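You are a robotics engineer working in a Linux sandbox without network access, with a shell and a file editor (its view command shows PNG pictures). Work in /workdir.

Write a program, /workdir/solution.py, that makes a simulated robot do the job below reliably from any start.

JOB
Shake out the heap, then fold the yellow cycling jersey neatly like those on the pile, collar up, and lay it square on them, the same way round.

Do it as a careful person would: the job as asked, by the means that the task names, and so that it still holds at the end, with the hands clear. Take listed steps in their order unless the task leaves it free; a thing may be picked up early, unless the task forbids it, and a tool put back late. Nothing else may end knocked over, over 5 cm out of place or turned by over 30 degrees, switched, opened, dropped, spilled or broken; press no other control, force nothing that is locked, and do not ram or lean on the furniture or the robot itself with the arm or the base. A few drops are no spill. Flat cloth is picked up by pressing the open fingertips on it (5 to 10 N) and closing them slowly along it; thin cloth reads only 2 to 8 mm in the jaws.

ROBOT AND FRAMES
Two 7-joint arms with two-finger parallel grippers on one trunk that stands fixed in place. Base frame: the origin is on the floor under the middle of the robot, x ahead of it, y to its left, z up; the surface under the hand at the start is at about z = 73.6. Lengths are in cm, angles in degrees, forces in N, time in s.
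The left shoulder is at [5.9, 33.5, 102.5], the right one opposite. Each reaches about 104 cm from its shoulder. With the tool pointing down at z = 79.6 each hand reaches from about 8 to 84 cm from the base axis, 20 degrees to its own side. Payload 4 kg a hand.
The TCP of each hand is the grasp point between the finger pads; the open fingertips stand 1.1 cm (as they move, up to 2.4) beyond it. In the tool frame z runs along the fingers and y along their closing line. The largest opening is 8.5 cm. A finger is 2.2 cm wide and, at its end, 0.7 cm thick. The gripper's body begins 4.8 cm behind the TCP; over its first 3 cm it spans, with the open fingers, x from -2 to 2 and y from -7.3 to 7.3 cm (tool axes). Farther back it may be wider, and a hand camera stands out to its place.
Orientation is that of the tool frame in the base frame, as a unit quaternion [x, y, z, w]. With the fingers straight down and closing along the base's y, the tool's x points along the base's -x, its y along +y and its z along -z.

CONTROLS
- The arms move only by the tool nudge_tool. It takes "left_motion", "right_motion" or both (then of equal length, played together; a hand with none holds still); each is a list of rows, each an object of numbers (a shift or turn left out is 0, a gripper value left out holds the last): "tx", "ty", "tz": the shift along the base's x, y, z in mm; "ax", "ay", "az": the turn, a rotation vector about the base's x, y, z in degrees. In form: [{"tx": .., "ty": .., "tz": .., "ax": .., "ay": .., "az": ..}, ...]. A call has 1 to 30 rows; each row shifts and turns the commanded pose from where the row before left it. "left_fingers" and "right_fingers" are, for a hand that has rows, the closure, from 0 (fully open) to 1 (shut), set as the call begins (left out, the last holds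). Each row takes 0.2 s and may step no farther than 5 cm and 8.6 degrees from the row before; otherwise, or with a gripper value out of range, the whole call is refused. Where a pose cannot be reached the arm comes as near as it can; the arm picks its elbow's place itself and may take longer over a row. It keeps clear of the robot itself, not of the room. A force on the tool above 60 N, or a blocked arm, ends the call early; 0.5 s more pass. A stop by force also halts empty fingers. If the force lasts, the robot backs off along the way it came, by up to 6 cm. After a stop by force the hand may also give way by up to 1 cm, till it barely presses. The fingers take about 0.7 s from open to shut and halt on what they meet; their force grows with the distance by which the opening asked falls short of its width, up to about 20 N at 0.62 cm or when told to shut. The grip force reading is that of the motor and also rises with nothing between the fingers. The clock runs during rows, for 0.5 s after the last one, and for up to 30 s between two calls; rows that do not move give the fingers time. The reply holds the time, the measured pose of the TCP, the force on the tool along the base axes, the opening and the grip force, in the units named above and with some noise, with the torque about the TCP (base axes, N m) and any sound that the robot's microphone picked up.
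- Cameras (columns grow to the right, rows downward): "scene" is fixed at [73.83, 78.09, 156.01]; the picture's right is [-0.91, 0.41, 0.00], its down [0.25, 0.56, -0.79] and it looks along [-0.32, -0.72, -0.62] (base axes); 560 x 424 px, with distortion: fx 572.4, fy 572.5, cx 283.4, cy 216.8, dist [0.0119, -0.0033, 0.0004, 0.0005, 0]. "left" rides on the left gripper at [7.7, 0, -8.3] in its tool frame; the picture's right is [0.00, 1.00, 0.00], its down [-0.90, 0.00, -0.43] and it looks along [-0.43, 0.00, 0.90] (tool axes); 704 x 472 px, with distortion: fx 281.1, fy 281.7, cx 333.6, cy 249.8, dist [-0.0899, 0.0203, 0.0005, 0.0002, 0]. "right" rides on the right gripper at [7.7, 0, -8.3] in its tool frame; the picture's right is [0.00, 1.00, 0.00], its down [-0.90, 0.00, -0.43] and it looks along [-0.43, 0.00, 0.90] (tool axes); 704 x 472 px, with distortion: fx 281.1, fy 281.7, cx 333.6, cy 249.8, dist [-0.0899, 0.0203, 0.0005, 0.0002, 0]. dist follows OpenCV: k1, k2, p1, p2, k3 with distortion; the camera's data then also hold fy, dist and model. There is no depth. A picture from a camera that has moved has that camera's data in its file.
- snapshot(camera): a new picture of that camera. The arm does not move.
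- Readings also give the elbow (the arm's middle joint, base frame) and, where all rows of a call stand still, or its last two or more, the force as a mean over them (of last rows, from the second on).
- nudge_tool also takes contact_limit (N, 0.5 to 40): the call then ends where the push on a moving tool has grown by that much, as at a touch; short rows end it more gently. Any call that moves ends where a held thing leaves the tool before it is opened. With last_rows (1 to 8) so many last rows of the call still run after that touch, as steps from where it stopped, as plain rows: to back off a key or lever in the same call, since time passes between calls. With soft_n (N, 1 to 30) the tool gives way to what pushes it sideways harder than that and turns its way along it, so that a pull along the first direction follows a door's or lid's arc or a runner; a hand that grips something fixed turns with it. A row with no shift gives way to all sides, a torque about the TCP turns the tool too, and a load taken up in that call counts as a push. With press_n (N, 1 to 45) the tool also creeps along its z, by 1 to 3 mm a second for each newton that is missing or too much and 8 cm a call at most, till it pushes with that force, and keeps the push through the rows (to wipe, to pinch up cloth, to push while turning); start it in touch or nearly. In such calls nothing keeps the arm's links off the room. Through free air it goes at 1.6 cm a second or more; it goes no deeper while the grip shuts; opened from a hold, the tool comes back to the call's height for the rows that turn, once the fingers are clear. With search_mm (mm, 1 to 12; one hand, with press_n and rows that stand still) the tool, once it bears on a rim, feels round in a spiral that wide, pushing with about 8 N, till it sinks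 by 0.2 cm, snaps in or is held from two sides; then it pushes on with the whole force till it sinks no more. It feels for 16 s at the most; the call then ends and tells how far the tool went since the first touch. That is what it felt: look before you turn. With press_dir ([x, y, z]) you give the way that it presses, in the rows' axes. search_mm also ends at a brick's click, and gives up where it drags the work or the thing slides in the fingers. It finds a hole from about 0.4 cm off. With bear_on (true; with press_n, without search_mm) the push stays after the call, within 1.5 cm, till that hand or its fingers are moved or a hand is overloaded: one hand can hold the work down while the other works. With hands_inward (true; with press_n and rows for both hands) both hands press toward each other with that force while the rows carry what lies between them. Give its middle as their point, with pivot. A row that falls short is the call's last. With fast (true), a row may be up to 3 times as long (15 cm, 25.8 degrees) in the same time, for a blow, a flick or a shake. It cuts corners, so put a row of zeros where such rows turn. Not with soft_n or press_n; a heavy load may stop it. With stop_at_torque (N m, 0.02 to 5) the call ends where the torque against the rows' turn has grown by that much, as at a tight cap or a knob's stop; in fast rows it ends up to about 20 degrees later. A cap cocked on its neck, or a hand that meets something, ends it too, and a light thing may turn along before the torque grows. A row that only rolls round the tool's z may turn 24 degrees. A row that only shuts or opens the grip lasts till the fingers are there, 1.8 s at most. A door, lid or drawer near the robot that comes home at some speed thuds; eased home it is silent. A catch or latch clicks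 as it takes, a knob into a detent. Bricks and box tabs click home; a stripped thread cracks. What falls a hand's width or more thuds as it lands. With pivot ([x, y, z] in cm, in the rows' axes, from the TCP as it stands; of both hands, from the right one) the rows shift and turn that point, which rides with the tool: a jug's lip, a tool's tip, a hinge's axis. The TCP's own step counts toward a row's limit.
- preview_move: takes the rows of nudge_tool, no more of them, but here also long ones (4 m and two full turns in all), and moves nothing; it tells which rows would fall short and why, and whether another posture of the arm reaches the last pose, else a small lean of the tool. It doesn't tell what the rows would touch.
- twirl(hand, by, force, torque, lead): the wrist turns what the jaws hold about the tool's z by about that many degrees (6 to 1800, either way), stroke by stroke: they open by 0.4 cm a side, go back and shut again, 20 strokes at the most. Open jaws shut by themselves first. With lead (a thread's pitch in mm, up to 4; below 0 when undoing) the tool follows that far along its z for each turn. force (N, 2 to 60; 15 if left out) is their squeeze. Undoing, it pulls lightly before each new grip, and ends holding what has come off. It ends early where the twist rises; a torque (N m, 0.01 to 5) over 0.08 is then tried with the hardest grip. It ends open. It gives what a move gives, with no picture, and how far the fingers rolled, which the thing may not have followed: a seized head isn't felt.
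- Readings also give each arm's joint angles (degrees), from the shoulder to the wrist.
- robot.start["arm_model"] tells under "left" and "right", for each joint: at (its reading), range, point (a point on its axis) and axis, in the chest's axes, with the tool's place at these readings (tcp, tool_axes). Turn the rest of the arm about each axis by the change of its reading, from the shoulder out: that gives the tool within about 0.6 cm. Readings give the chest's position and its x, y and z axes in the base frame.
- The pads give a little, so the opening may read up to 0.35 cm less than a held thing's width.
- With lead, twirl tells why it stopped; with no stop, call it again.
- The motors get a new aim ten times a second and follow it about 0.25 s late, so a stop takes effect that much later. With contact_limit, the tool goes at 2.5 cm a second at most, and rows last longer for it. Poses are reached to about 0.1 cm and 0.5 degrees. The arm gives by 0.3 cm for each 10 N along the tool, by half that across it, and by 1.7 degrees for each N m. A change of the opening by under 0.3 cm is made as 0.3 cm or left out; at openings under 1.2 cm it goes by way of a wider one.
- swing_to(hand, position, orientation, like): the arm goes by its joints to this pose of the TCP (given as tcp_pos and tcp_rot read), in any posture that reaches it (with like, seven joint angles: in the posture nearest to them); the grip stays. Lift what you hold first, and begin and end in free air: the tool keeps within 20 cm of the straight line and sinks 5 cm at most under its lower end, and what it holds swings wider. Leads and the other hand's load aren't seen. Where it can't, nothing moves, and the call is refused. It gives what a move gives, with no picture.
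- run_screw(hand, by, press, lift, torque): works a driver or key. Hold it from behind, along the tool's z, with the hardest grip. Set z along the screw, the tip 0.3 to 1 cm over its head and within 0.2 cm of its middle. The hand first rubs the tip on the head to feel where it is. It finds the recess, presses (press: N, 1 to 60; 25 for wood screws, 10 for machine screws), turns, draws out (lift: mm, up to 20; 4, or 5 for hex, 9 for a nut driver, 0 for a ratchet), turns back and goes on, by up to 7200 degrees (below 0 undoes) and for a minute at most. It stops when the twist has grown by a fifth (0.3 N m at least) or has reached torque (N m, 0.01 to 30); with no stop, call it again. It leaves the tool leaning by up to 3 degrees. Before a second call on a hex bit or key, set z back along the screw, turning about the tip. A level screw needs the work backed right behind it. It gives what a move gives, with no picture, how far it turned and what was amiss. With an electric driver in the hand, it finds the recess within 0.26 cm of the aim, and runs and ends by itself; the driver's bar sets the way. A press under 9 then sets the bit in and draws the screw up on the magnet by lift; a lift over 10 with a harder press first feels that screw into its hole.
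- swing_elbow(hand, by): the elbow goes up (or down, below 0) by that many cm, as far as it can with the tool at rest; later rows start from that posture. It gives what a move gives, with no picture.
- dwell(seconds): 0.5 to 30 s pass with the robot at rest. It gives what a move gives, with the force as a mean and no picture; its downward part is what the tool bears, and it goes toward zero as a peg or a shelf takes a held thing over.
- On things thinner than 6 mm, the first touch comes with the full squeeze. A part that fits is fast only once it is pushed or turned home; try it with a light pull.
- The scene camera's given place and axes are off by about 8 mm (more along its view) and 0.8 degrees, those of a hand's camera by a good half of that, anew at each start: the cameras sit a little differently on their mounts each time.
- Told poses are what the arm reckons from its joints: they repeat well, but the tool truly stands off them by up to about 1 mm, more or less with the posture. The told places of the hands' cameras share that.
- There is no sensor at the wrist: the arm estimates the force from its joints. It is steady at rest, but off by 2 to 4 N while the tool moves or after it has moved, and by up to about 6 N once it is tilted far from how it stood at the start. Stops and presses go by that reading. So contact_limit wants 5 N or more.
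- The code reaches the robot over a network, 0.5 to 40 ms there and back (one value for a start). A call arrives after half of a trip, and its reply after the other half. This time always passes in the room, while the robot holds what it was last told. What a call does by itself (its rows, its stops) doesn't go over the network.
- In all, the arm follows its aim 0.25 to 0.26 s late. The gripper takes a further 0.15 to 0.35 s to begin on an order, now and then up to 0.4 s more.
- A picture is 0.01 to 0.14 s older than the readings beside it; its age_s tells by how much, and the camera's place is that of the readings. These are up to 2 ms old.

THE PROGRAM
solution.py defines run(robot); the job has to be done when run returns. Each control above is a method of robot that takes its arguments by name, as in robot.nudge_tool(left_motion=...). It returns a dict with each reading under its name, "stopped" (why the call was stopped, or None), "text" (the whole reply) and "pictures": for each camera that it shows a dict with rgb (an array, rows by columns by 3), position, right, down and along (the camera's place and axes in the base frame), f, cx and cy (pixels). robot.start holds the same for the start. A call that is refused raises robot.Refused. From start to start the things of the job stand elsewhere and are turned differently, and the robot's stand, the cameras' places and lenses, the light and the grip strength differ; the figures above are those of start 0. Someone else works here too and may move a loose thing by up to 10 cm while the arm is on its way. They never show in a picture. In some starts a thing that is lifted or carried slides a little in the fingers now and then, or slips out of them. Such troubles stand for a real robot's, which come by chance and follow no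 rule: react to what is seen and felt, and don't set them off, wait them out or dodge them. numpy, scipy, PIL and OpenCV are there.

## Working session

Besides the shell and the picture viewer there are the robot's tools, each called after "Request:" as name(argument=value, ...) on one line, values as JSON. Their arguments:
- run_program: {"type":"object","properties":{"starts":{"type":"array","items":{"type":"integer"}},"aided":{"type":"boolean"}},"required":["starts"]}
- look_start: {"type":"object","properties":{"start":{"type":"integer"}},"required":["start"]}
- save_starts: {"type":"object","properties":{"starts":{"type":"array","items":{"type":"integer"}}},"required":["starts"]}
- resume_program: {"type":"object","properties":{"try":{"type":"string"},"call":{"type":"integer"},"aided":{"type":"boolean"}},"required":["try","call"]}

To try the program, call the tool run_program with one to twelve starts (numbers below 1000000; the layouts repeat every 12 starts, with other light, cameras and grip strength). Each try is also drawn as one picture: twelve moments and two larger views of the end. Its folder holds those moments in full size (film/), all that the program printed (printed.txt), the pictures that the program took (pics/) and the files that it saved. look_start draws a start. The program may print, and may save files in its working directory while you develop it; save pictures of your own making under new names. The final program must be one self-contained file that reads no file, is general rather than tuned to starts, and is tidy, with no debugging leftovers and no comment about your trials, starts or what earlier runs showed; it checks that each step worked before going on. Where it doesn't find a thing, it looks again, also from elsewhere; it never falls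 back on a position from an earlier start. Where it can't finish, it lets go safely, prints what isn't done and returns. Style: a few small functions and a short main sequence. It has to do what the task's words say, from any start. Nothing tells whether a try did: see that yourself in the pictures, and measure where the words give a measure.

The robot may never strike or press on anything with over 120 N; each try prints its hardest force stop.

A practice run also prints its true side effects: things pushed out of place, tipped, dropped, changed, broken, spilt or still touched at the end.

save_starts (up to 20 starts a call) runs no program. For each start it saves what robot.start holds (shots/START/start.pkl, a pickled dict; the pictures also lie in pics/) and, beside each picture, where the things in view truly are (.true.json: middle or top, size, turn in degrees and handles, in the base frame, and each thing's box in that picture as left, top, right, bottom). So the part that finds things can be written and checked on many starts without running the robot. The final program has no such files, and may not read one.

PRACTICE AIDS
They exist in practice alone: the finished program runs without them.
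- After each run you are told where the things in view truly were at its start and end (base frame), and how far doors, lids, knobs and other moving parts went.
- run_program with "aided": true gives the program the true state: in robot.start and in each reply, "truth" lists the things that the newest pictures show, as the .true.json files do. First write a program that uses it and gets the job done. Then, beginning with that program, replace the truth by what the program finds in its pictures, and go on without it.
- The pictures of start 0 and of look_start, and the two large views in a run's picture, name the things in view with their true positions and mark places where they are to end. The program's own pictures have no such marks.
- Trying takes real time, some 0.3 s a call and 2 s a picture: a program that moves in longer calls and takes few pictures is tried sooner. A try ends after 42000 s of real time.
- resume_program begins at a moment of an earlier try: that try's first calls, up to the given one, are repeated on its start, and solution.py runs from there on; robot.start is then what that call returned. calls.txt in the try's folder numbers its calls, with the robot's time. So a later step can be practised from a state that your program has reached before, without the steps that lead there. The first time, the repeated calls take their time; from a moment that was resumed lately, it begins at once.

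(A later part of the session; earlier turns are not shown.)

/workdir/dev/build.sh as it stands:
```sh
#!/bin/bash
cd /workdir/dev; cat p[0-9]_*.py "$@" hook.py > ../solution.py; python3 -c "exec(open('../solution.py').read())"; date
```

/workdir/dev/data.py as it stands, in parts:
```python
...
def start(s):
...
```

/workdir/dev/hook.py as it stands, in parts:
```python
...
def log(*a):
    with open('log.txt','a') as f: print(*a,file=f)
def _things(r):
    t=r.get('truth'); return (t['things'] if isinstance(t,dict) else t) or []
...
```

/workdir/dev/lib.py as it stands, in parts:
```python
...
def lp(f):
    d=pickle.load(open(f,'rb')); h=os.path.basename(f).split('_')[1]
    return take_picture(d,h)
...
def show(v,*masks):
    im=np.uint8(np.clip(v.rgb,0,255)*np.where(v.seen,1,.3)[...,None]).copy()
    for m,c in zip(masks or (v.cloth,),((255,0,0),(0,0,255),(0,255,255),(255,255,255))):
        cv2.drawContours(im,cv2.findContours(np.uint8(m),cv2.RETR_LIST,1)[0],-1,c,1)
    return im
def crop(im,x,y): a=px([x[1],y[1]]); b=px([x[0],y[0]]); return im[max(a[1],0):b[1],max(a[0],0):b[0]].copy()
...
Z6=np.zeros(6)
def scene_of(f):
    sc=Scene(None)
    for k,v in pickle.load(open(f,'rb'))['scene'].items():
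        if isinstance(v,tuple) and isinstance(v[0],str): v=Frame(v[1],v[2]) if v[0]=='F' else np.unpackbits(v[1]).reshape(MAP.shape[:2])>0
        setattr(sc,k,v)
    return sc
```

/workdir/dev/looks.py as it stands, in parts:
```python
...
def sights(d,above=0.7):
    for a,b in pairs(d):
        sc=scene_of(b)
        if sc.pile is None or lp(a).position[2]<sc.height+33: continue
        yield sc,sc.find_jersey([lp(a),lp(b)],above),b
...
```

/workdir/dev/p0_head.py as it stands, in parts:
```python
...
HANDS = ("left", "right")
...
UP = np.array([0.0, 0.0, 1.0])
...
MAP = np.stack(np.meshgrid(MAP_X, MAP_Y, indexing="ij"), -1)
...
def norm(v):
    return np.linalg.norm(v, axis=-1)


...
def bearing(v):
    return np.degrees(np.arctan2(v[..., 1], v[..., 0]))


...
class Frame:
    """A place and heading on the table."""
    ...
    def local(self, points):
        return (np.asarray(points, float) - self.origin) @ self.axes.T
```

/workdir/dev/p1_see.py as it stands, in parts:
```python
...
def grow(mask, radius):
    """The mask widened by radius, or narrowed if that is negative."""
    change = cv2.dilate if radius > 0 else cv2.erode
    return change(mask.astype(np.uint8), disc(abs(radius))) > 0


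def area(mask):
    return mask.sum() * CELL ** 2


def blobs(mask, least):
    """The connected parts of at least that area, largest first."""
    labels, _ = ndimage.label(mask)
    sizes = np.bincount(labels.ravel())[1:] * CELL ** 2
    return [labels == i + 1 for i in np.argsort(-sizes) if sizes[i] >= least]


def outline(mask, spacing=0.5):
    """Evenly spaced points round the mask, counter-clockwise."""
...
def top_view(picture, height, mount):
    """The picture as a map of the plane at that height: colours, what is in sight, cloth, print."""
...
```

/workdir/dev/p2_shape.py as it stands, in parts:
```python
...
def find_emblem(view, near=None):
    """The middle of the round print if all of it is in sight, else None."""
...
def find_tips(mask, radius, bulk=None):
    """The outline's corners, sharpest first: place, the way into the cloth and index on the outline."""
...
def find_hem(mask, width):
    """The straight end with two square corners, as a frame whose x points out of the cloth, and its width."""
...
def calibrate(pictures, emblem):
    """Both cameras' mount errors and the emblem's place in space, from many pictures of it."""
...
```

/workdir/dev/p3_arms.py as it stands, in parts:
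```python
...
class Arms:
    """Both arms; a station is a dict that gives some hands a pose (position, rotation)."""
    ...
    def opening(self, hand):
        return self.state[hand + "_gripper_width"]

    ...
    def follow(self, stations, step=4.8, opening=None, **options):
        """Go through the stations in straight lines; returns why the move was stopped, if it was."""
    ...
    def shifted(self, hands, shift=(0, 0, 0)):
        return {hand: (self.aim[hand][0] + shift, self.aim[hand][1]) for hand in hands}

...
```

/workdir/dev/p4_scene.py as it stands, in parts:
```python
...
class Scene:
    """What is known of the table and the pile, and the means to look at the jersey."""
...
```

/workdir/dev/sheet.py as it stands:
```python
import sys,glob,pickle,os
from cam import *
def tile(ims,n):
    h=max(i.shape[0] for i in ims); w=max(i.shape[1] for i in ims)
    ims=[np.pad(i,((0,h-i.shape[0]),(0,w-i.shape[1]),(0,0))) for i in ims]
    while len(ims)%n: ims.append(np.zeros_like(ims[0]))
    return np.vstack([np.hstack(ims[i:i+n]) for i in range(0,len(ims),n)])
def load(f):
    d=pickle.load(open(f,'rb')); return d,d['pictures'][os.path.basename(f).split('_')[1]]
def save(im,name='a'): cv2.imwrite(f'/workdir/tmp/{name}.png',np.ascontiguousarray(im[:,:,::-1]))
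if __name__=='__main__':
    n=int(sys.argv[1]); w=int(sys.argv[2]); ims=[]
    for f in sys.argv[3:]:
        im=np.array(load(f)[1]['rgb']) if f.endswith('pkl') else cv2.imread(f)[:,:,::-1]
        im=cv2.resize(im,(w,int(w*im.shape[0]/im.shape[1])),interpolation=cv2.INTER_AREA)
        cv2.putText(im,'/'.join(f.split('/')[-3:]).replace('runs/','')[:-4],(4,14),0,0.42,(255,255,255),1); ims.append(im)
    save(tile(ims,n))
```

View /workdir/tmp/a.png

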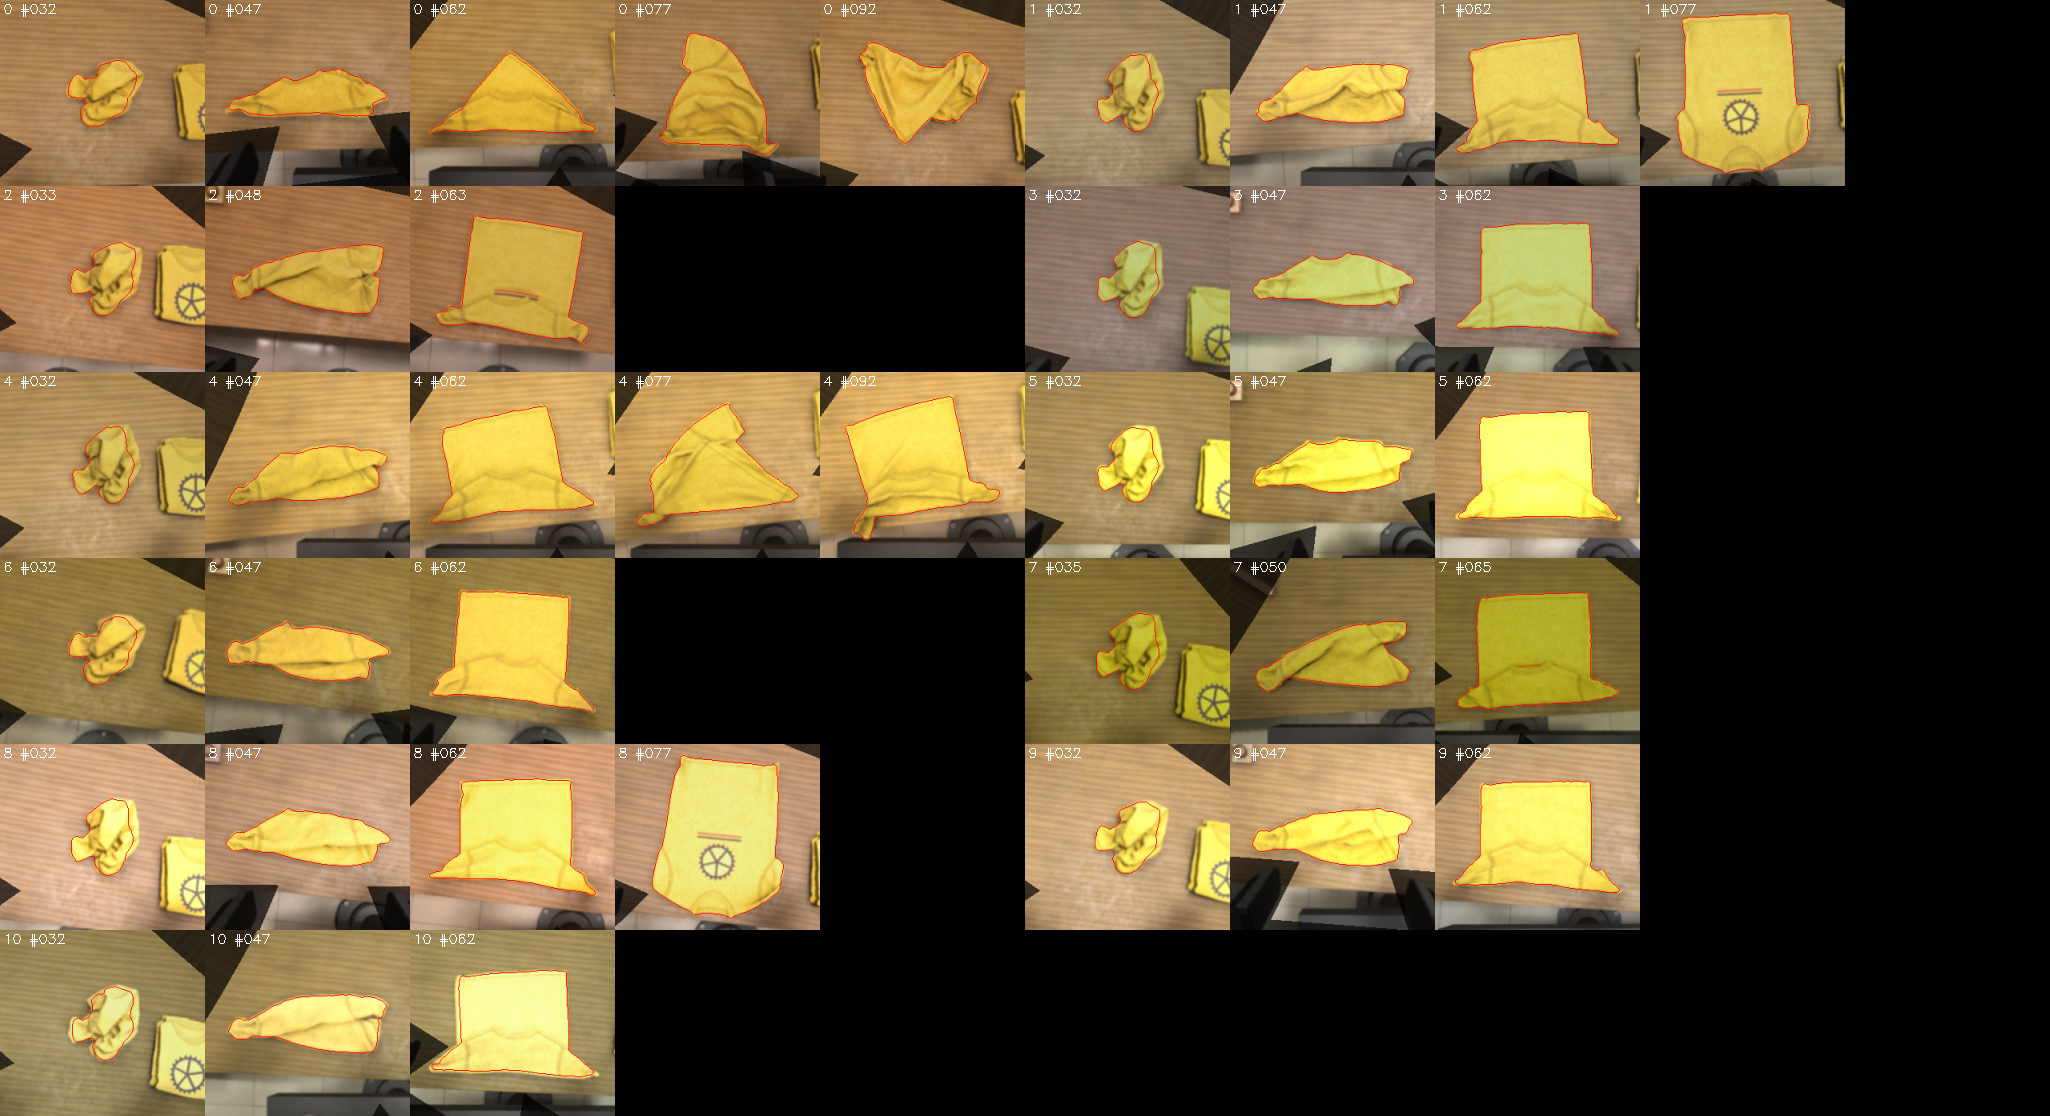

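```bash
cd /workdir/runs; for s in 1 2 3 4 5 6 7 8 9 10; do echo "== $s"; grep -A22 '> lay_by_hem' 007_start$s/log.txt | grep -B3 -A2 "press_n" | cut -c1-130 | grep -v "#"; python3 - <<E
import pickle,glob
f=sorted(glob.glob('007_start$s/snap*'))[-1]; print('   table',round(pickle.load(open(f,'rb'))['scene']['height'],2))
E
done; cat 007_start3/calls.txt | tail -8 | cut -c1-250; ls 007_start3
```

```text
== 1
      left: [58.27, 30.12, 76.98] w=4.52 F=[-0.7, -2.5, 0.3] q=[4, 48, 1, 90, -1, 43, -11] 
      right: [63.03, 2.19, 76.89] w=4.52 F=[1.3, 1.4, -1.3] q=[32, 65, 0, 48, 0, 67, -22]
      left: [58.32, 30.13, 76.84] w=0.23 F=[0.2, -0.5, 7.4] q=[4, 48, 1, 90, -1, 42, -12] 
      right: [63.12, 2.45, 76.64] w=0.21 F=[-0.3, 0.6, 6.5] q=[32, 65, 0, 48, 0, 66, -22]
   table 73.95
== 2
      left: [77.77, 12.57, 77.03] w=4.48 F=[-1.1, -0.2, -0.3] q=[17, 65, 0, 50, 3, 50, -11] 
      right: [74.22, -15.45, 77.01] w=4.51 F=[0.6, -0.7, 3.5] q=[15, 66, 0, 45, 2, 64, -24]
      left: [77.78, 12.55, 76.78] w=0.0 F=[-0.2, 0.9, -0.6] q=[17, 65, 0, 50, 3, 50, -11] 
      right: [74.22, -15.46, 76.73] w=0.0 F=[0.9, -0.8, 4.1] q=[15, 67, 0, 45, 2, 64, -24]
   table 73.91
== 3
      left: [67.75, 47.86, 77.2] w=4.51 F=[0.5, 0.5, 1.9] q=[-14, 60, 0, 60, 0, 61, 11] 
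      right: [67.79, 20.13, 77.43] w=4.47 F=[-2.0, -0.7, -0.2] q=[45, 68, 1, 50, 17, 36, -34]
      left: [67.83, 47.8, 76.87] w=0.23 F=[0.0, 0.1, 7.2] q=[-14, 60, 0, 60, 0, 60, 11] 
      right: [67.91, 20.24, 77.08] w=0.0 F=[-2.8, -1.5, 6.8] q=[45, 68, 2, 50, 17, 35, -34]
   table 74.18
== 4
      left: [58.36, 13.33, 76.23] w=4.49 F=[-1.2, -0.3, 2.1] q=[21, 52, 1, 81, 0, 47, -36] 
      right: [49.88, 39.76, 76.47] w=4.49 F=[1.2, 0.0, 0.0] q=[60, 70, 0, 49, 4, 26, -7]
      left: [58.4, 13.3, 76.13] w=0.16 F=[-2.3, 0.2, 8.2] q=[21, 52, 1, 81, 0, 47, -36] 
      right: [49.85, 39.76, 76.14] w=0.0 F=[0.4, 0.9, -0.9] q=[60, 70, 0, 49, 4, 26, -7]
   table 73.26
== 5
      left: [64.34, 41.58, 77.62] w=4.51 F=[-0.7, 1.9, 0.1] q=[-8, 54, 0, 73, 0, 53, 6] 
      right: [65.06, 13.76, 77.81] w=4.48 F=[0.7, 1.0, 1.4] q=[39, 66, 1, 47, 1, 53, -6]
      left: [64.53, 41.61, 77.31] w=0.3 F=[-0.8, 0.4, 8.9] q=[-8, 54, 0, 73, 0, 52, 6] 
      right: [65.18, 13.81, 77.54] w=0.0 F=[0.0, 0.4, 7.7] q=[39, 66, 1, 48, 0, 51, -7]
   table 74.63
== 6
      left: [72.05, 35.95, 76.59] w=4.48 F=[0.6, -0.4, 0.3] q=[-2, 64, 1, 51, -1, 66, 6] 
      right: [69.73, 8.39, 76.87] w=4.48 F=[-1.9, -0.7, -2.4] q=[39, 68, 2, 46, 14, 53, -49]
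      left: [72.16, 35.97, 76.26] w=0.2 F=[-1.8, -0.8, 8.1] q=[-2, 64, 1, 51, -1, 65, 6] 
      right: [69.92, 8.52, 76.57] w=0.0 F=[-3.7, -1.8, 8.4] q=[39, 68, 2, 46, 14, 52, -49]
   table 73.61
== 7
   table 74.85
== 8
      left: [63.33, 30.05, 76.08] w=4.47 F=[0.6, 0.3, -0.2] q=[3, 53, 1, 78, -1, 49, -3] 
      right: [63.76, 1.62, 75.98] w=4.52 F=[-1.2, -1.0, 1.0] q=[31, 66, 0, 47, 0, 67, -30]
      left: [63.4, 30.03, 75.69] w=0.23 F=[-1.2, -0.3, 8.0] q=[3, 54, 1, 78, -1, 48, -3] 
      right: [63.83, 1.69, 75.67] w=0.23 F=[-1.1, -2.6, 8.3] q=[31, 66, 0, 47, 0, 66, -30]
   table 73.0
== 9
      left: [59.74, 27.65, 77.83] w=4.48 F=[-1.0, 0.2, -0.5] q=[6, 48, 1, 86, -1, 46, -6] 
      right: [60.4, 0.17, 77.91] w=4.48 F=[-1.2, -0.7, 0.7] q=[32, 59, 1, 60, -1, 61, -29]
      left: [59.93, 27.53, 77.64] w=0.41 F=[-0.9, -1.3, 8.3] q=[6, 48, 1, 86, -1, 45, -6] 
      right: [60.51, 0.23, 77.54] w=0.0 F=[-1.6, -1.4, 7.4] q=[32, 60, 1, 60, -1, 60, -29]
   table 74.94
== 10
      left: [55.85, 24.1, 76.36] w=4.47 F=[-0.8, -1.3, 0.5] q=[11, 46, 1, 94, 0, 40, -12] 
      right: [56.88, -2.89, 76.35] w=4.47 F=[-0.1, 1.0, 2.7] q=[30, 55, 0, 73, 0, 52, -28]
      left: [55.88, 24.09, 76.03] w=0.0 F=[0.0, -0.1, 3.1] q=[11, 47, 1, 94, 0, 39, -12] 
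      right: [56.88, -2.88, 76.32] w=0.0 F=[-0.2, 0.4, 2.0] q=[30, 55, 0, 73, 0, 52, -28]
   table 73.38
60 173.2 s swing_to
61 173.3 s snapshot
62 173.3 s snapshot
63 177.3 s swing_to
64 181.2 s swing_to
65 182.6 s nudge_tool
66 183.6 s nudge_tool
67 185.9 s nudge_tool
calls.txt
film
film.png
log.txt
pics
printed.txt
snap003_left_.pkl
snap004_right_.pkl
snap012_left_.pkl
snap014_left_.pkl
snap016_left_.pkl
snap018_left_.pkl
snap021_right_.pkl
snap023_right_.pkl
snap025_right_.pkl
snap027_right_.pkl
snap031_left_.pkl
snap032_right_.pkl
snap046_left_.pkl
snap047_right_.pkl
snap061_left_.pkl
snap062_right_.pkl
solution.py
```

```bash
cd /workdir/dev; cat > res.py <<'E'
"""res.py body.py RUNDIR... : build a solution that restores the scene state of one of these tries (picked by its pose) and runs body(scene)"""
import sys,glob,pickle,base64,zlib,os,re,subprocess
body=sys.argv[1]; S=[]
for a in sys.argv[2:]:
    d,call=a.split(':'); d='/workdir/runs/'+d
    t=[float(l.split()[1]) for l in open(d+'/calls.txt') if l.split()[0]==call][0]
    fs=[f for f in sorted(glob.glob(d+'/snap*.pkl'))]
    ok=[f for f in fs if int(os.path.basename(f)[4:7])<=int(call)] or fs[:1]
    S.append((t,int(call),pickle.load(open(ok[-1],'rb'))['scene']))
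src=open(body).read()+f'''
def run(robot):
    import pickle,base64,zlib
    S=pickle.loads(zlib.decompress(base64.b64decode({base64.b64encode(zlib.compress(pickle.dumps(S)))!r})))
    t,n,st=min(S,key=lambda s:abs(s[0]-robot.start['time_s']))
    robot.n=n
    if 'left_tcp_pos' not in robot.start:
        robot.start={{**robot.start,**robot.dwell(seconds=0.5)}}
    scene=Scene(Arms(robot))
    for k,v in st.items():
        if isinstance(v,tuple) and isinstance(v[0],str): v=Frame(v[1],v[2]) if v[0]=='F' else np.unpackbits(v[1]).reshape(MAP.shape[:2])>0
        setattr(scene,k,v)
    log('resumed',t,robot.start['time_s'])
    body(scene)
'''
open('/workdir/tmp/_res.py','w').write(src); subprocess.run(['/workdir/dev/build.sh','/workdir/tmp/_res.py'])
E
cat > x1.py <<'E'
def body(scene):
    arms=scene.arms
    def tr(tag):
        r=arms.call('snapshot',camera='right'); arms.call('snapshot',camera='left')
        log('RESULT',tag,[arms.opening(h) for h in HANDS],[(np.array(t['own_corners'])[:2,2]-scene.height).round(1).tolist() for t in _things(r) if 'own_corners' in t])
    base=arms.shifted(HANDS)
    def at(dz): return {h:(p+dz*UP,r) for h,(p,r) in base.items()}
    def test(tag):
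        arms.follow([at(6)]); log(arms.state['text'][:600]); tr(tag); arms.follow([at(0.6)]); arms.follow([at(0.6)],opening=4.5); arms.follow([at(2.5)])
    test('as is')
    P=dict(press_n=8,press_dir=[0,0,-1])
    for tag,op,steps in (('pressfirst',4.5,[0]),('steps',4.5,[3,1.5,0]),('narrow',3,[0]),('pressfirst',4.5,[0])):
        arms.follow([at(2.5)],opening=op); arms.follow([at(0.3)])
        arms.follow([arms.shifted(HANDS)]*4,**P); log(arms.state['text'][:600])
        for s in steps: arms.follow([arms.shifted(HANDS)],opening=s,**P)
        log(arms.state['text'][:600])
        test(tag)
E
python3 res.py x1.py 007_start9:67 007_start10:67 007_start6:67
```

```text
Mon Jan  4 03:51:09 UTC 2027
```

Request:
resume_program(try="007_start9", call=67, aided=true)

```text
start 9: the program ran to its end; ended at 248 s after 48 calls; force stops 0; side effects: none; picture: runs/008_start9/film.png
truly, at the start (base frame, cm): yellow cycling jersey middle [54.8, -1.1, 78.4], its own corners (two of the hem, then the upper outer ends) [[57.1, -7.2, 75.1], [52.5, -2.0, 75.1], [56.0, 9.4, 75.1], [58.7, 1.3, 75.0]], the middle of its top edge [57.0, 0.4, 82.5], 17% lying open; folded yellow jersey middle [46.4, -30.0, 78.0], turned -101.0 degrees; folded yellow jersey middle [47.4, -30.4, 76.0], turned -103.0 degrees
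truly, at the end (base frame, cm): yellow cycling jersey middle [44.2, 14.7, 75.6], its own corners (two of the hem, then the upper outer ends) [[65.4, 0.1, 75.1], [61.7, 28.0, 75.1], [35.3, 38.3, 75.0], [34.8, -12.0, 75.3]], the middle of its top edge [45.4, 13.6, 75.6], 63% lying open; folded yellow jersey middle [47.4, -30.4, 76.0], turned -103.0 degrees; folded yellow jersey middle [46.4, -30.0, 78.0], turned -101.0 degrees
```

Request:
resume_program(try="007_start6", call=67, aided=true)

```text
start 6: the program ran to its end; ended at 249 s after 48 calls; force stops 0; side effects: none; picture: runs/009_start6/film.png
truly, at the start (base frame, cm): yellow cycling jersey middle [55.8, 7.5, 77.2], its own corners (two of the hem, then the upper outer ends) [[56.9, 1.1, 73.8], [53.4, 7.1, 73.8], [59.1, 17.7, 73.8], [60.1, 9.1, 73.8]], the middle of its top edge [58.3, 8.6, 81.3], 17% lying open; folded yellow jersey middle [54.1, -21.9, 76.8], turned -107.0 degrees; folded yellow jersey middle [55.0, -22.4, 74.7], turned -109.0 degrees
truly, at the end (base frame, cm): yellow cycling jersey middle [54.3, 22.8, 74.3], its own corners (two of the hem, then the upper outer ends) [[74.3, 5.3, 73.8], [75.0, 38.7, 74.6], [48.6, 45.2, 73.8], [40.5, -2.7, 74.0]], the middle of its top edge [55.6, 21.1, 74.3], 64% lying open; folded yellow jersey middle [55.0, -22.4, 74.7], turned -109.0 degrees; folded yellow jersey middle [54.1, -21.9, 76.8], turned -107.0 degrees
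```

```bash
ls /workdir/runs | tail -4
```

```text
007_start8
007_start9
008_start9
009_start6
```

```bash
cd /workdir/runs; grep RESULT 008*/log.txt 009*/log.txt; head -50 008*/log.txt | cut -c1-200; ls -la --time-style=full-iso 008*/log.txt 009*/log.txt; tail -3 008*/log.txt | cut -c1-100
```

```text
008_start9/log.txt:RESULT as is [0.41, 0.0] [[0.5, 4.0]]
008_start9/log.txt:RESULT pressfirst [0.35, 0.32] [[5.4, 3.9]]
008_start9/log.txt:RESULT steps [0.59, 0.27] [[4.7, 4.2]]
008_start9/log.txt:RESULT narrow [0.41, 0.32] [[5.3, 4.9]]
008_start9/log.txt:RESULT pressfirst [0.43, 0.32] [[5.8, 5.7]]
009_start6/log.txt:RESULT as is [0.2, 0.0] [[0.8, 4.1]]
009_start6/log.txt:RESULT pressfirst [0.4, 0.32] [[4.4, 5.2]]
009_start6/log.txt:RESULT steps [0.48, 0.44] [[4.7, 5.6]]
009_start6/log.txt:RESULT narrow [0.36, 0.32] [[3.8, 4.7]]
009_start6/log.txt:RESULT pressfirst [0.36, 0.36] [[4.5, 5.3]]
resumed 195.9 195.9
  #68 [732s t=196.9] nudge_tool {'left_motion': 2, 'right_motion': 2}  
      left: [59.75, 27.68, 83.13] w=0.41 F=[-0.5, 0.1, -0.2] q=[6, 43, 2, 84, -1, 53, -6] 
      right: [60.39, 0.1, 83.06] w=0.0 F=[-2.6, 0.6, 0.1] q=[32, 55, 1, 58, -1, 67, -29]
time_s: 196.9
left_tcp_pos: [59.75, 27.68, 83.13]
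left_tcp_rot: [1.0, 0.014, 0.001, -0.001]
left_ft_force: [-0.5, 0.1, -0.2]
left_ft_torque: [0.04, 0.07, -0.03]
left_gripper_width: 0.41
left_finger_force: 26.7
left_joint angles: [6.4, 43.3, 1.5, 83.8, -1.1, 52.8, -6.3]
left_elbow: [34.82, 30.32, 133.1]
right_tcp_pos: [60.39, 0.1, 83.06]
right_tcp_rot: [1.0, 0.013, 0.003, 0.002]
right_ft_force: [-2.6, 0.6, 0.1]
right_ft_torque: [0.07, -0.39, -0.12]
right_gripper_width: 0.0
right_finger_force: 17.1
right_joint angles: [31.9, 55.4, 1.3, 57.6, -0.8, 66.8, -29.3]
right_elbow: [35.7, -15.1, 126.31]

  #69 snap right ([[64.6, -0.6, 75.4], [61.1, 29.2, 78.9], [33.2, 38.3, 75.0], [31.1, -11.6, 75.3]], [43.0, 13.7, 75.7], 0.65, 82.7)
  #70 snap left
RESULT as is [0.41, 0.0] [[0.5, 4.0]]
  #71 [746s t=198.2] nudge_tool {'left_motion': 2, 'right_motion': 2}  
      left: [59.7, 27.7, 77.8] w=0.41 F=[-1.4, 0.2, 0.0] q=[6, 48, 1, 86, -1, 46, -6] 
      right: [60.42, 0.14, 77.63] w=0.0 F=[-1.3, 2.1, 3.1] q=[32, 59, 1, 60, -1, 61, -29]
  #72 [764s t=199.9] nudge_tool {'left_motion': 1, 'right_motion': 1, 'left_fingers': 0.47058823529411764, 'right_fingers': 0.47058823529411764}  
      left: [59.7, 27.7, 77.79] w=4.48 F=[-1.5, 0.1, -0.6] q=[6, 48, 1, 86, -1, 46, -6] 
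      right: [60.39, 0.05, 77.56] w=4.48 F=[-1.4, 1.3, 2.3] q=[32, 59, 1, 60, -1, 60, -29]
  #73 [774s t=200.6] nudge_tool {'left_motion': 1, 'right_motion': 1}  
      left: [59.74, 27.69, 79.63] w=4.48 F=[-0.8, -0.5, -1.6] q=[6, 46, 2, 85, -1, 48, -6] 
      right: [60.32, 0.01, 79.37] w=4.48 F=[-0.2, 1.0, 0.2] q=[32, 58, 1, 60, -1, 62, -29]
  #74 [777s t=201.4] nudge_tool {'left_motion': 1, 'right_motion': 1, 'left_fingers': 0.47058823529411764, 'right_fingers': 0.47058823529411764}  
      left: [59.75, 27.69, 79.64] w=4.48 F=[-1.0, -0.4, -1.1] q=[6, 46, 2, 85, -1, 48, -6] 
      right: [60.42, 0.08, 79.5] w=4.48 F=[-1.4, 0.8, 0.6] q=[32, 58, 1, 59, -1, 63, -29]
  #75 [784s t=202.1] nudge_tool {'left_motion': 1, 'right_motion': 1}  
      left: [59.72, 27.69, 77.49] w=4.51 F=[-0.2, 0.1, 0.9] q=[6, 48, 1, 86, -1, 46, -6] 
      right: [60.4, 0.07, 77.38] w=4.51 F=[-1.8, 1.2, 4.6] q=[32, 60, 1, 60, -1, 60, -29]
  #76 [806s t=203.4] nudge_tool {'left_motion': 4, 'right_motion': 4, 'press_n': 8}  
      left: [59.75, 27.66, 77.39] w=4.51 F=[-2.6, -0.1, 8.1] q=[6, 48, 2, 86, -1, 45, -6] 
      right: [60.38, 0.12, 77.33] w=4.51 F=[-3.8, -0.3, 7.3] q=[32, 60, 1, 60, -1, 60, -29]
time_s: 203.4
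left_tcp_pos: [59.75, 27.66, 77.39]
left_tcp_rot: [1.0, 0.014, 0.002, -0.002]
left_ft_force: [-2.6, -0.1, 8.1]
left_mean force: [-2.05, -0.03, 6.3]
left_ft_torque: [0.13, -0.1, 0.02]
left_gripper_width: 4.51
-rw-r--r-- 1 agent agent 19579 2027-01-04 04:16:33.798972949 +0000 008_start9/log.txt
-rw-r--r-- 1 agent agent 19572 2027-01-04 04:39:22.374472346 +0000 009_start6/log.txt
  #115 [1500s t=248.3] nudge_tool {'left_motion': 1, 'right_motion': 1}  
      left: [59.72, 28.14, 79.59] w=4.51 F=[-0.3, 0.3, 0.9] q=[6, 46, 2, 85, -1, 48, -6] 
      right: [60.45, -0.19, 79.56] w=4.51 F=[1.1, 0.1, 1.5] q=[32, 58, 1, 58, -1, 64, -29]
```

```bash
cd /workdir/dev; cat > t1.py <<'E'
from lib import *
fs=sorted(glob.glob('../runs/007_start11/snap*'))[2:10]
sc=scene_of(fs[-1]); print(sc.emblem,sc.height,sc.pile.origin,sc.size)
ims=[]
for f in fs:
    v=top_view(lp(f),sc.emblem[2],Z6); m=find_emblem(v,sc.emblem[:2]); print(f[-20:],m)
    x,y=sc.pile.origin; ims.append(crop(show(v,v.cloth,v.ink),(x-22,x+22),(y-22,y+22)))
print(calibrate([lp(f) for f in fs],sc.emblem))
from looks import sights
for s in (4,0):
  for sc,si,f in sights(f'../runs/007_start{s}'):
    print(f[-20:],sc.size,[(t.at.round(1).tolist(),round(t.opening)) for t in find_tips(si.mask,4)],find_hem(si.mask,1.6*sc.size[1]))
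save(cv2.resize(tile(ims,4),None,fx=1.5,fy=1.5))
E
python3 t1.py; tail -25 ../runs/007_start7/log.txt | cut -c1-200
```

```text
[ 41.84070532 -36.95033653  77.        ] 74.91183063543856 [ 46.52474074 -37.69154288] [21.22502096 22.22896401]
11/snap012_left_.pkl [ 41.77708841 -37.77722856]
11/snap014_left_.pkl [ 41.69690247 -38.11201185]
11/snap016_left_.pkl [ 41.35944068 -37.5293393 ]
11/snap019_left_.pkl [ 41.29462801 -37.14569091]
1/snap022_right_.pkl [ 41.97763779 -36.90101604]
1/snap024_right_.pkl None
1/snap026_right_.pkl None
1/snap028_right_.pkl [ 41.86627242 -36.99291781]
({'left': array([ 0.19137204, -0.03083856,  0.04625107,  0.00539583,  0.13901387,
        0.00739119]), 'right': array([ 0.13153022,  0.51561539, -0.0330742 , -0.17726345,  0.18134191,
        0.01362411])}, array([ 41.22271374, -37.16890581,  78.6449704 ]), np.True_)
4/snap032_right_.pkl [23.24275657 21.03790417] [([56.0, 16.2], 121), ([49.4, 13.9], 122), ([70.0, 1.4], 134), ([63.9, 12.4], 136), ([46.3, 3.7], 146), ([59.1, -2.7], 155)] None
4/snap047_right_.pkl [23.24275657 21.03790417] [([28.9, 67.6], 107), ([42.3, 18.3], 108), ([33.4, 20.8], 131), ([43.8, 51.4], 146)] None
4/snap062_right_.pkl [23.24275657 21.03790417] [([24.5, 44.8], 71), ([30.0, -5.6], 86), ([60.1, 9.0], 122), ([53.4, 40.7], 136)] None
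4/snap077_right_.pkl [23.24275657 21.03790417] [([23.9, 44.9], 96), ([32.5, -5.7], 97), ([61.0, 16.2], 112), ([52.5, 11.3], 132), ([38.2, 40.5], 150)] None
4/snap092_right_.pkl [23.24275657 21.03790417] [([31.2, -4.0], 98), ([16.7, 37.0], 100), ([52.0, 44.1], 112), ([61.2, 11.1], 122), ([19.7, 41.5], 125)] (<lib.Frame object at 0x7f99f149a0d0>, np.float64(34.28506543233003))
0/snap032_right_.pkl [23.10397435 20.92235456] [([53.0, 22.6], 124), ([59.2, 20.4], 125), ([58.8, 1.5], 144), ([62.3, 12.5], 144), ([45.2, 18.5], 150), ([63.5, 5.7], 152), ([48.2, 5.4], 157)] None
0/snap047_right_.pkl [23.10397435 20.92235456] [([36.9, 66.4], 85), ([40.4, 17.1], 94), ([34.9, 21.9], 130), ([46.6, 49.1], 147), ([48.5, 38.6], 153)] None
0/snap062_right_.pkl [23.10397435 20.92235456] [([28.9, 45.6], 57), ([29.6, -5.7], 73), ([53.4, 21.0], 131)] None
0/snap077_right_.pkl [23.10397435 20.92235456] [([28.7, 0.8], 83), ([31.4, 37.2], 107), ([63.4, 27.7], 127), ([54.4, 30.0], 141)] (<lib.Frame object at 0x7f99f1496990>, np.float64(36.453161805868575))
0/snap092_right_.pkl [23.10397435 20.92235456] [([45.7, 23.2], 125), ([72.9, 37.2], 128), ([69.6, -2.3], 135), ([76.9, 33.8], 139), ([74.0, 3.0], 145), ([53.0, 6.4], 146), ([58.3, 1.1], 153)] None
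         ~~~~^^^^^^^
  File "solution.py", line 786, in run
    spread(scene)
    ~~~~~~^^^^^^^
  File "solution.py", line 817, in g
    try: r=f(*a,**k)
           ~^^^^^^^^
  File "solution.py", line 779, in spread
    held = open_out(scene, sight, (lowest, max(kept, key=lambda tip: norm(tip.at - lowest.at))))
  File "solution.py", line 817, in g
    try: r=f(*a,**k)
           ~^^^^^^^^
  File "solution.py", line 745, in open_out
    hang_and_lay(scene, way, sight)
    ~~~~~~~~~~~~^^^^^^^^^^^^^^^^^^^
  File "solution.py", line 702, in hang_and_lay
    pinch(scene, way, sight, hover)
    ~~~~~^^^^^^^^^^^^^^^^^^^^^^^^^^
  File "solution.py", line 663, in pinch
    check_hold(arms, way.hands)
    ~~~~~~~~~~^^^^^^^^^^^^^^^^^
  File "solution.py", line 647, in check_hold
    raise Setback(stopped or "the jaws are empty")
<run_path>.Setback: the jaws are empty
```

View /workdir/tmp/a.png

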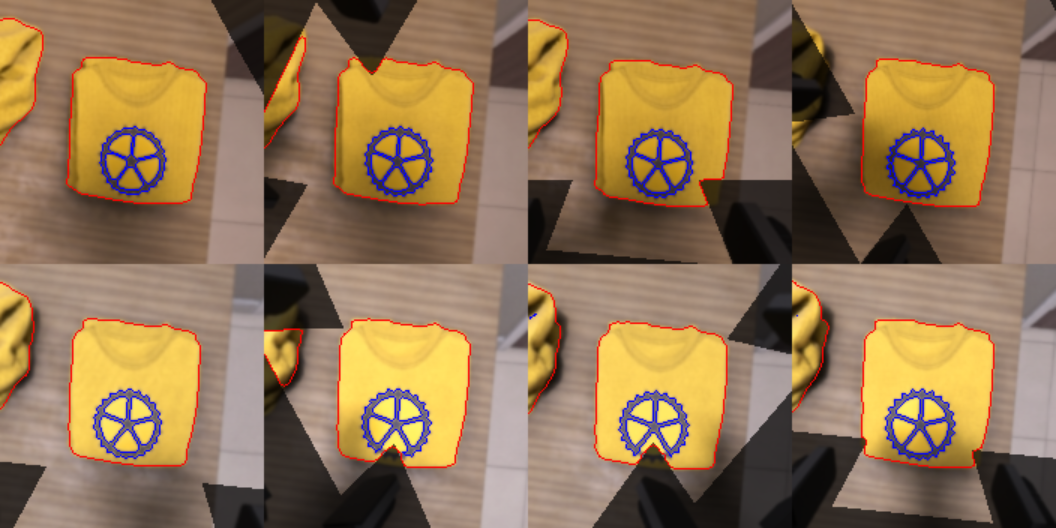

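```bash
cd /workdir/dev; cat > t1.py <<'E'
from lib import *
fs=sorted(glob.glob('../runs/007_start11/snap*'))[2:10]
sc=scene_of(fs[-1])
m,e,ok=calibrate([lp(f) for f in fs],sc.emblem)
v=top_view(lp(fs[-1]),e[2]-1,m['right']); print(find_emblem(v,e[:2]))
for blob in blobs(ndimage.binary_fill_holes(grow(v.ink, 0.75)), 20): print(area(blob),v.seen[grow(blob,.5)].all())
x,y=sc.pile.origin; save(cv2.resize(crop(show(v,v.cloth,v.ink),(x-22,x+22),(y-22,y+22)),None,fx=2,fy=2))
from looks import sights
for s in range(11):
  for sc,si,f in list(sights(f'../runs/007_start{s}'))[1:]:
    mask=si.mask; width=1.6*sc.size[1]; ring=outline(mask)
    tips = [tip for tip in find_tips(mask, 4) if tip.opening < 150]
    for a, b in product(tips, tips):
        span = norm(b.at - a.at)
        if abs(span - width) > 0.2 * width: continue
        frame = Frame((a.at + b.at) / 2, bearing(b.at - a.at) - 90)
        points = frame.local(np.roll(ring, -a.index, 0))
        count = (b.index - a.index) % len(ring)
        if abs(points[:count, 0]).max()>4: continue
        print(s,f[-14:-11],sc.size.round(1),round(span,1),round(a.opening),round(b.opening),'bow',abs(points[:count, 0]).max().round(1),(points[[count+15,count+30]]-[0,span/2]).round(1).tolist(),(points[[-15,-30]]+[0,span/2]).round(1).tolist())
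E
python3 t1.py
```

```text
[ 41.20426781 -37.16001225]
132.875 True
0 062 [23.1 20.9] 35.7 73 131 bow 1.3 [[-7.4, 0.5], [-14.9, 0.4]] [[-5.3, 5.0], [-10.5, 10.4]]
0 062 [23.1 20.9] 34.7 131 57 bow 1.7 [[-4.9, -5.3], [-10.3, -10.4]] [[-7.4, -1.5], [-14.8, -2.2]]
0 077 [23.1 20.9] 36.5 107 83 bow 2.9 [[-4.7, -3.3], [-12.0, -4.7]] [[-6.7, 2.3], [-13.8, 4.4]]
0 077 [23.1 20.9] 33.4 127 107 bow 3.5 [[-7.1, 0.1], [-14.3, -1.8]] [[-7.4, -0.7], [-14.4, 1.6]]
0 092 [23.1 20.9] 30.6 128 125 bow 2.0 [[-7.0, -2.0], [-13.4, -1.0]] [[-6.7, -0.8], [-11.2, 5.1]]
0 092 [23.1 20.9] 36.8 135 139 bow 3.8 [[-6.2, 1.5], [-12.7, -1.8]] [[-7.3, 0.9], [-14.1, 3.0]]
1 047 [23.  20.8] 32.0 122 134 bow 1.6 [[-5.1, 5.5], [-10.4, 10.7]] [[-6.6, 2.4], [-13.4, 0.8]]
1 062 [23.  20.8] 34.0 116 125 bow 1.4 [[-7.2, 0.6], [-14.6, 1.2]] [[-7.4, 0.0], [-14.9, 0.3]]
1 077 [23.  20.8] 30.7 119 139 bow 2.4 [[-1.7, 7.1], [-5.8, 12.7]] [[-7.3, -1.2], [-14.7, -2.2]]
1 077 [23.  20.8] 29.2 121 124 bow 3.5 [[-6.9, 1.8], [-14.3, 3.2]] [[-1.8, -7.2], [-6.0, -12.9]]
1 077 [23.  20.8] 32.9 124 119 bow 0.9 [[-7.2, -0.1], [-14.6, 0.1]] [[-7.4, -0.5], [-14.8, -0.7]]
2 063 [22.6 20.5] 33.9 119 114 bow 0.8 [[-7.4, 0.3], [-14.8, 0.2]] [[-7.3, -0.3], [-14.8, -0.1]]
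3 047 [23.  20.7] 32.6 96 145 bow 3.9 [[-5.1, 5.4], [-9.8, 11.2]] [[-5.4, 3.1], [-9.1, 7.4]]
3 062 [23.  20.7] 33.0 123 117 bow 0.9 [[-7.3, 0.5], [-14.8, 1.1]] [[-7.3, -0.6], [-14.8, -0.7]]
4 047 [23.2 21. ] 33.1 108 146 bow 3.0 [[-5.2, 5.3], [-10.7, 10.3]] [[-5.5, 2.3], [-10.8, 5.6]]
4 062 [23.2 21. ] 32.4 122 136 bow 1.0 [[-7.1, 1.8], [-14.5, 1.8]] [[-7.4, -0.6], [-14.9, -0.4]]
4 077 [23.2 21. ] 33.4 112 150 bow 2.9 [[-5.9, 4.2], [-6.7, 10.2]] [[-7.2, 1.4], [-11.2, 6.2]]
4 092 [23.2 21. ] 36.0 112 100 bow 3.8 [[-3.7, -6.2], [-11.1, -5.7]] [[-7.3, -1.1], [-14.7, -2.1]]
4 092 [23.2 21. ] 34.3 122 112 bow 1.0 [[-7.4, -0.1], [-14.9, -0.1]] [[-7.3, 0.1], [-14.8, 0.6]]
5 047 [22.5 20.4] 32.2 104 149 bow 2.3 [[-4.6, 5.9], [-8.9, 11.9]] [[-6.1, 3.2], [-11.2, 7.3]]
5 062 [22.5 20.4] 33.3 120 124 bow 0.8 [[-7.3, 0.9], [-14.8, 1.1]] [[-7.4, -0.2], [-14.9, -0.3]]
6 047 [22.5 20.5] 33.2 94 139 bow 2.6 [[-4.9, 5.6], [-9.9, 11.1]] [[-4.8, 5.0], [-10.3, 6.4]]
6 062 [22.5 20.5] 33.4 116 122 bow 0.9 [[-7.4, 0.6], [-14.8, 1.0]] [[-7.5, -0.6], [-14.9, -0.5]]
7 065 [23.1 21. ] 33.2 121 131 bow 0.8 [[-7.2, 1.6], [-14.6, 1.9]] [[-7.4, -0.6], [-14.8, -0.4]]
8 047 [23.1 20.8] 33.4 94 147 bow 3.1 [[-5.3, 5.3], [-10.7, 10.5]] [[-5.9, 2.9], [-10.7, 7.8]]
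8 062 [23.1 20.8] 33.8 122 120 bow 1.0 [[-7.3, 0.6], [-14.8, 0.9]] [[-7.3, -0.4], [-14.8, -0.3]]
8 077 [23.1 20.8] 29.7 117 110 bow 0.5 [[-7.1, 1.5], [-14.6, 2.3]] [[-7.2, -1.3], [-14.6, -2.0]]
8 077 [23.1 20.8] 31.2 149 117 bow 2.2 [[-7.3, 0.9], [-14.6, 2.1]] [[-1.6, -7.3], [-7.5, -11.6]]
9 062 [22.8 20.7] 33.1 121 120 bow 0.6 [[-7.3, 0.7], [-14.7, 1.4]] [[-7.3, -0.5], [-14.8, -0.3]]
9 062 [22.8 20.7] 27.9 147 121 bow 3.6 [[-7.2, 1.3], [-14.6, 2.3]] [[3.9, -6.3], [-2.4, -6.2]]
10 062 [22.9 20.6] 32.7 118 122 bow 1.1 [[-7.2, 1.0], [-14.6, 0.8]] [[-7.5, -0.1], [-14.9, -0.3]]
```

View /workdir/tmp/a.png

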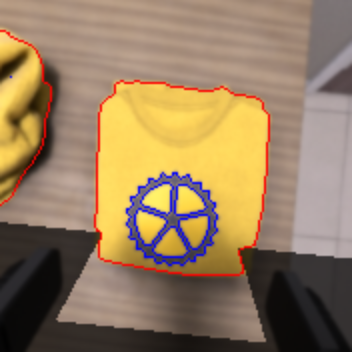

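```bash
cd /workdir/dev; tail -22 ../runs/007_start11/log.txt | cut -c1-200; diff <(cat p[0-9]_*.py) <(head -786 ../runs/007_start11/solution.py); ls ../runs/007_start11/snap* | wc -l; python3 - <<'E'
from lib import *
fs=sorted(glob.glob('../runs/007_start11/snap*'))[2:]
for i in range(0,len(fs),8):
    g=fs[i:i+8]; sc=scene_of(g[-1]); print(sc.emblem,sc.size,sc.pile.angle,[m.round(2) for m in sc.mounts.values()])
E
```

```text
      right: [36.18, -36.85, 120.11] w=8.5 F=[1.3, -0.3, 0.5] q=[-6, -19, 2, 98, 0, 76, 1]
  #60 snap right ([[56.6, -19.7, 75.1], [51.8, -14.7, 75.1], [54.8, -3.2, 75.1], [57.8, -11.2, 75.1]], [56.2, -12.1, 82.6], 0.17, 85.2)
  #61 [176s t=205.4] swing_to {'hand': 'right'}  
      right: [38.02, -33.96, 106.24] w=8.5 F=[1.5, 1.1, -1.0] q=[35, -10, 2, 125, 43, 62, -125]
  #62 snap right ([[56.6, -19.7, 75.1], [51.8, -14.7, 75.1], [54.8, -3.2, 75.1], [57.8, -11.2, 75.1]], [56.2, -12.1, 82.6], 0.17, 85.2)
  #63 [185s t=218.8] swing_to {'hand': 'right'}  
      right: [37.33, -40.05, 106.17] w=8.5 F=[1.6, 1.1, -0.7] q=[-43, -8, 4, 124, -42, 63, 126]
  #64 snap right ([[56.6, -19.7, 75.1], [51.8, -14.7, 75.1], [54.8, -3.2, 75.1], [57.8, -11.2, 75.1]], [56.2, -12.1, 82.6], 0.17, 85.2)
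  #65 [190s t=225.8] swing_to {'hand': 'right'}  
      right: [39.23, -37.2, 102.11] w=8.5 F=[2.1, -0.6, -0.7] q=[-9, -11, -1, 126, -1, 39, 3]
  #66 snap right ([[56.6, -19.7, 75.1], [51.8, -14.7, 75.1], [54.8, -3.2, 75.1], [57.8, -11.2, 75.1]], [56.2, -12.1, 82.6], 0.17, 85.2)
Traceback (most recent call last):
  File "solution.py", line 830, in run
    try: _run(_P[0])
         ~~~~^^^^^^^
  File "solution.py", line 785, in run
    scene.survey()
    ~~~~~~~~~~~~^^
  File "solution.py", line 494, in survey
    raise Unfinished("the pile could not be measured")
<run_path>.Unfinished: the pile could not be measured

23d22
< CAMERA_AXES = np.array([[0.0, 1.0, 0.0], [-0.9, 0.0, -0.43], [-0.43, 0.0, 0.9]])
81c80
<     """A hand camera's picture with its pose and lens."""
---
>     """A hand camera's picture with its pose and that of the tool."""
87c86,87
<         dist=shot.get("dist", np.zeros(5)))
---
>         dist=shot.get("dist", np.zeros(5)), tcp=np.array(reply[hand + "_tcp_pos"]),
>         tool=Rotation.from_quat(reply[hand + "_tcp_rot"]).as_matrix())
136,137c136,137
<     rays = (points - picture.position) @ picture.axes.T @ CAMERA_AXES
<     at_jaws = CAMERA_AT + rays * ((CAMERA_AT[0] - 1.1) / np.maximum(-rays[..., :1], 1e-6))
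---
>     eye, rays = (picture.position - picture.tcp) @ picture.tool, (points - picture.position) @ picture.tool
>     at_jaws = eye + rays * ((eye[0] - 1.1) / np.maximum(-rays[..., :1], 1e-6))
26
[ 41.84070532 -36.95033653  77.        ] [21.22502096 22.22896401] 84.18429677248935 [array([0., 0., 0., 0., 0., 0.]), array([0., 0., 0., 0., 0., 0.])]
[ 41.82942827 -36.95047524  77.        ] [24.03547384 21.89551519] -5.866642424396872 [array([0., 0., 0., 0., 0., 0.]), array([0., 0., 0., 0., 0., 0.])]
[ 41.80556305 -36.92317785  77.        ] [24.00881183 21.86553186] -5.693820126257407 [array([0., 0., 0., 0., 0., 0.]), array([0., 0., 0., 0., 0., 0.])]
```

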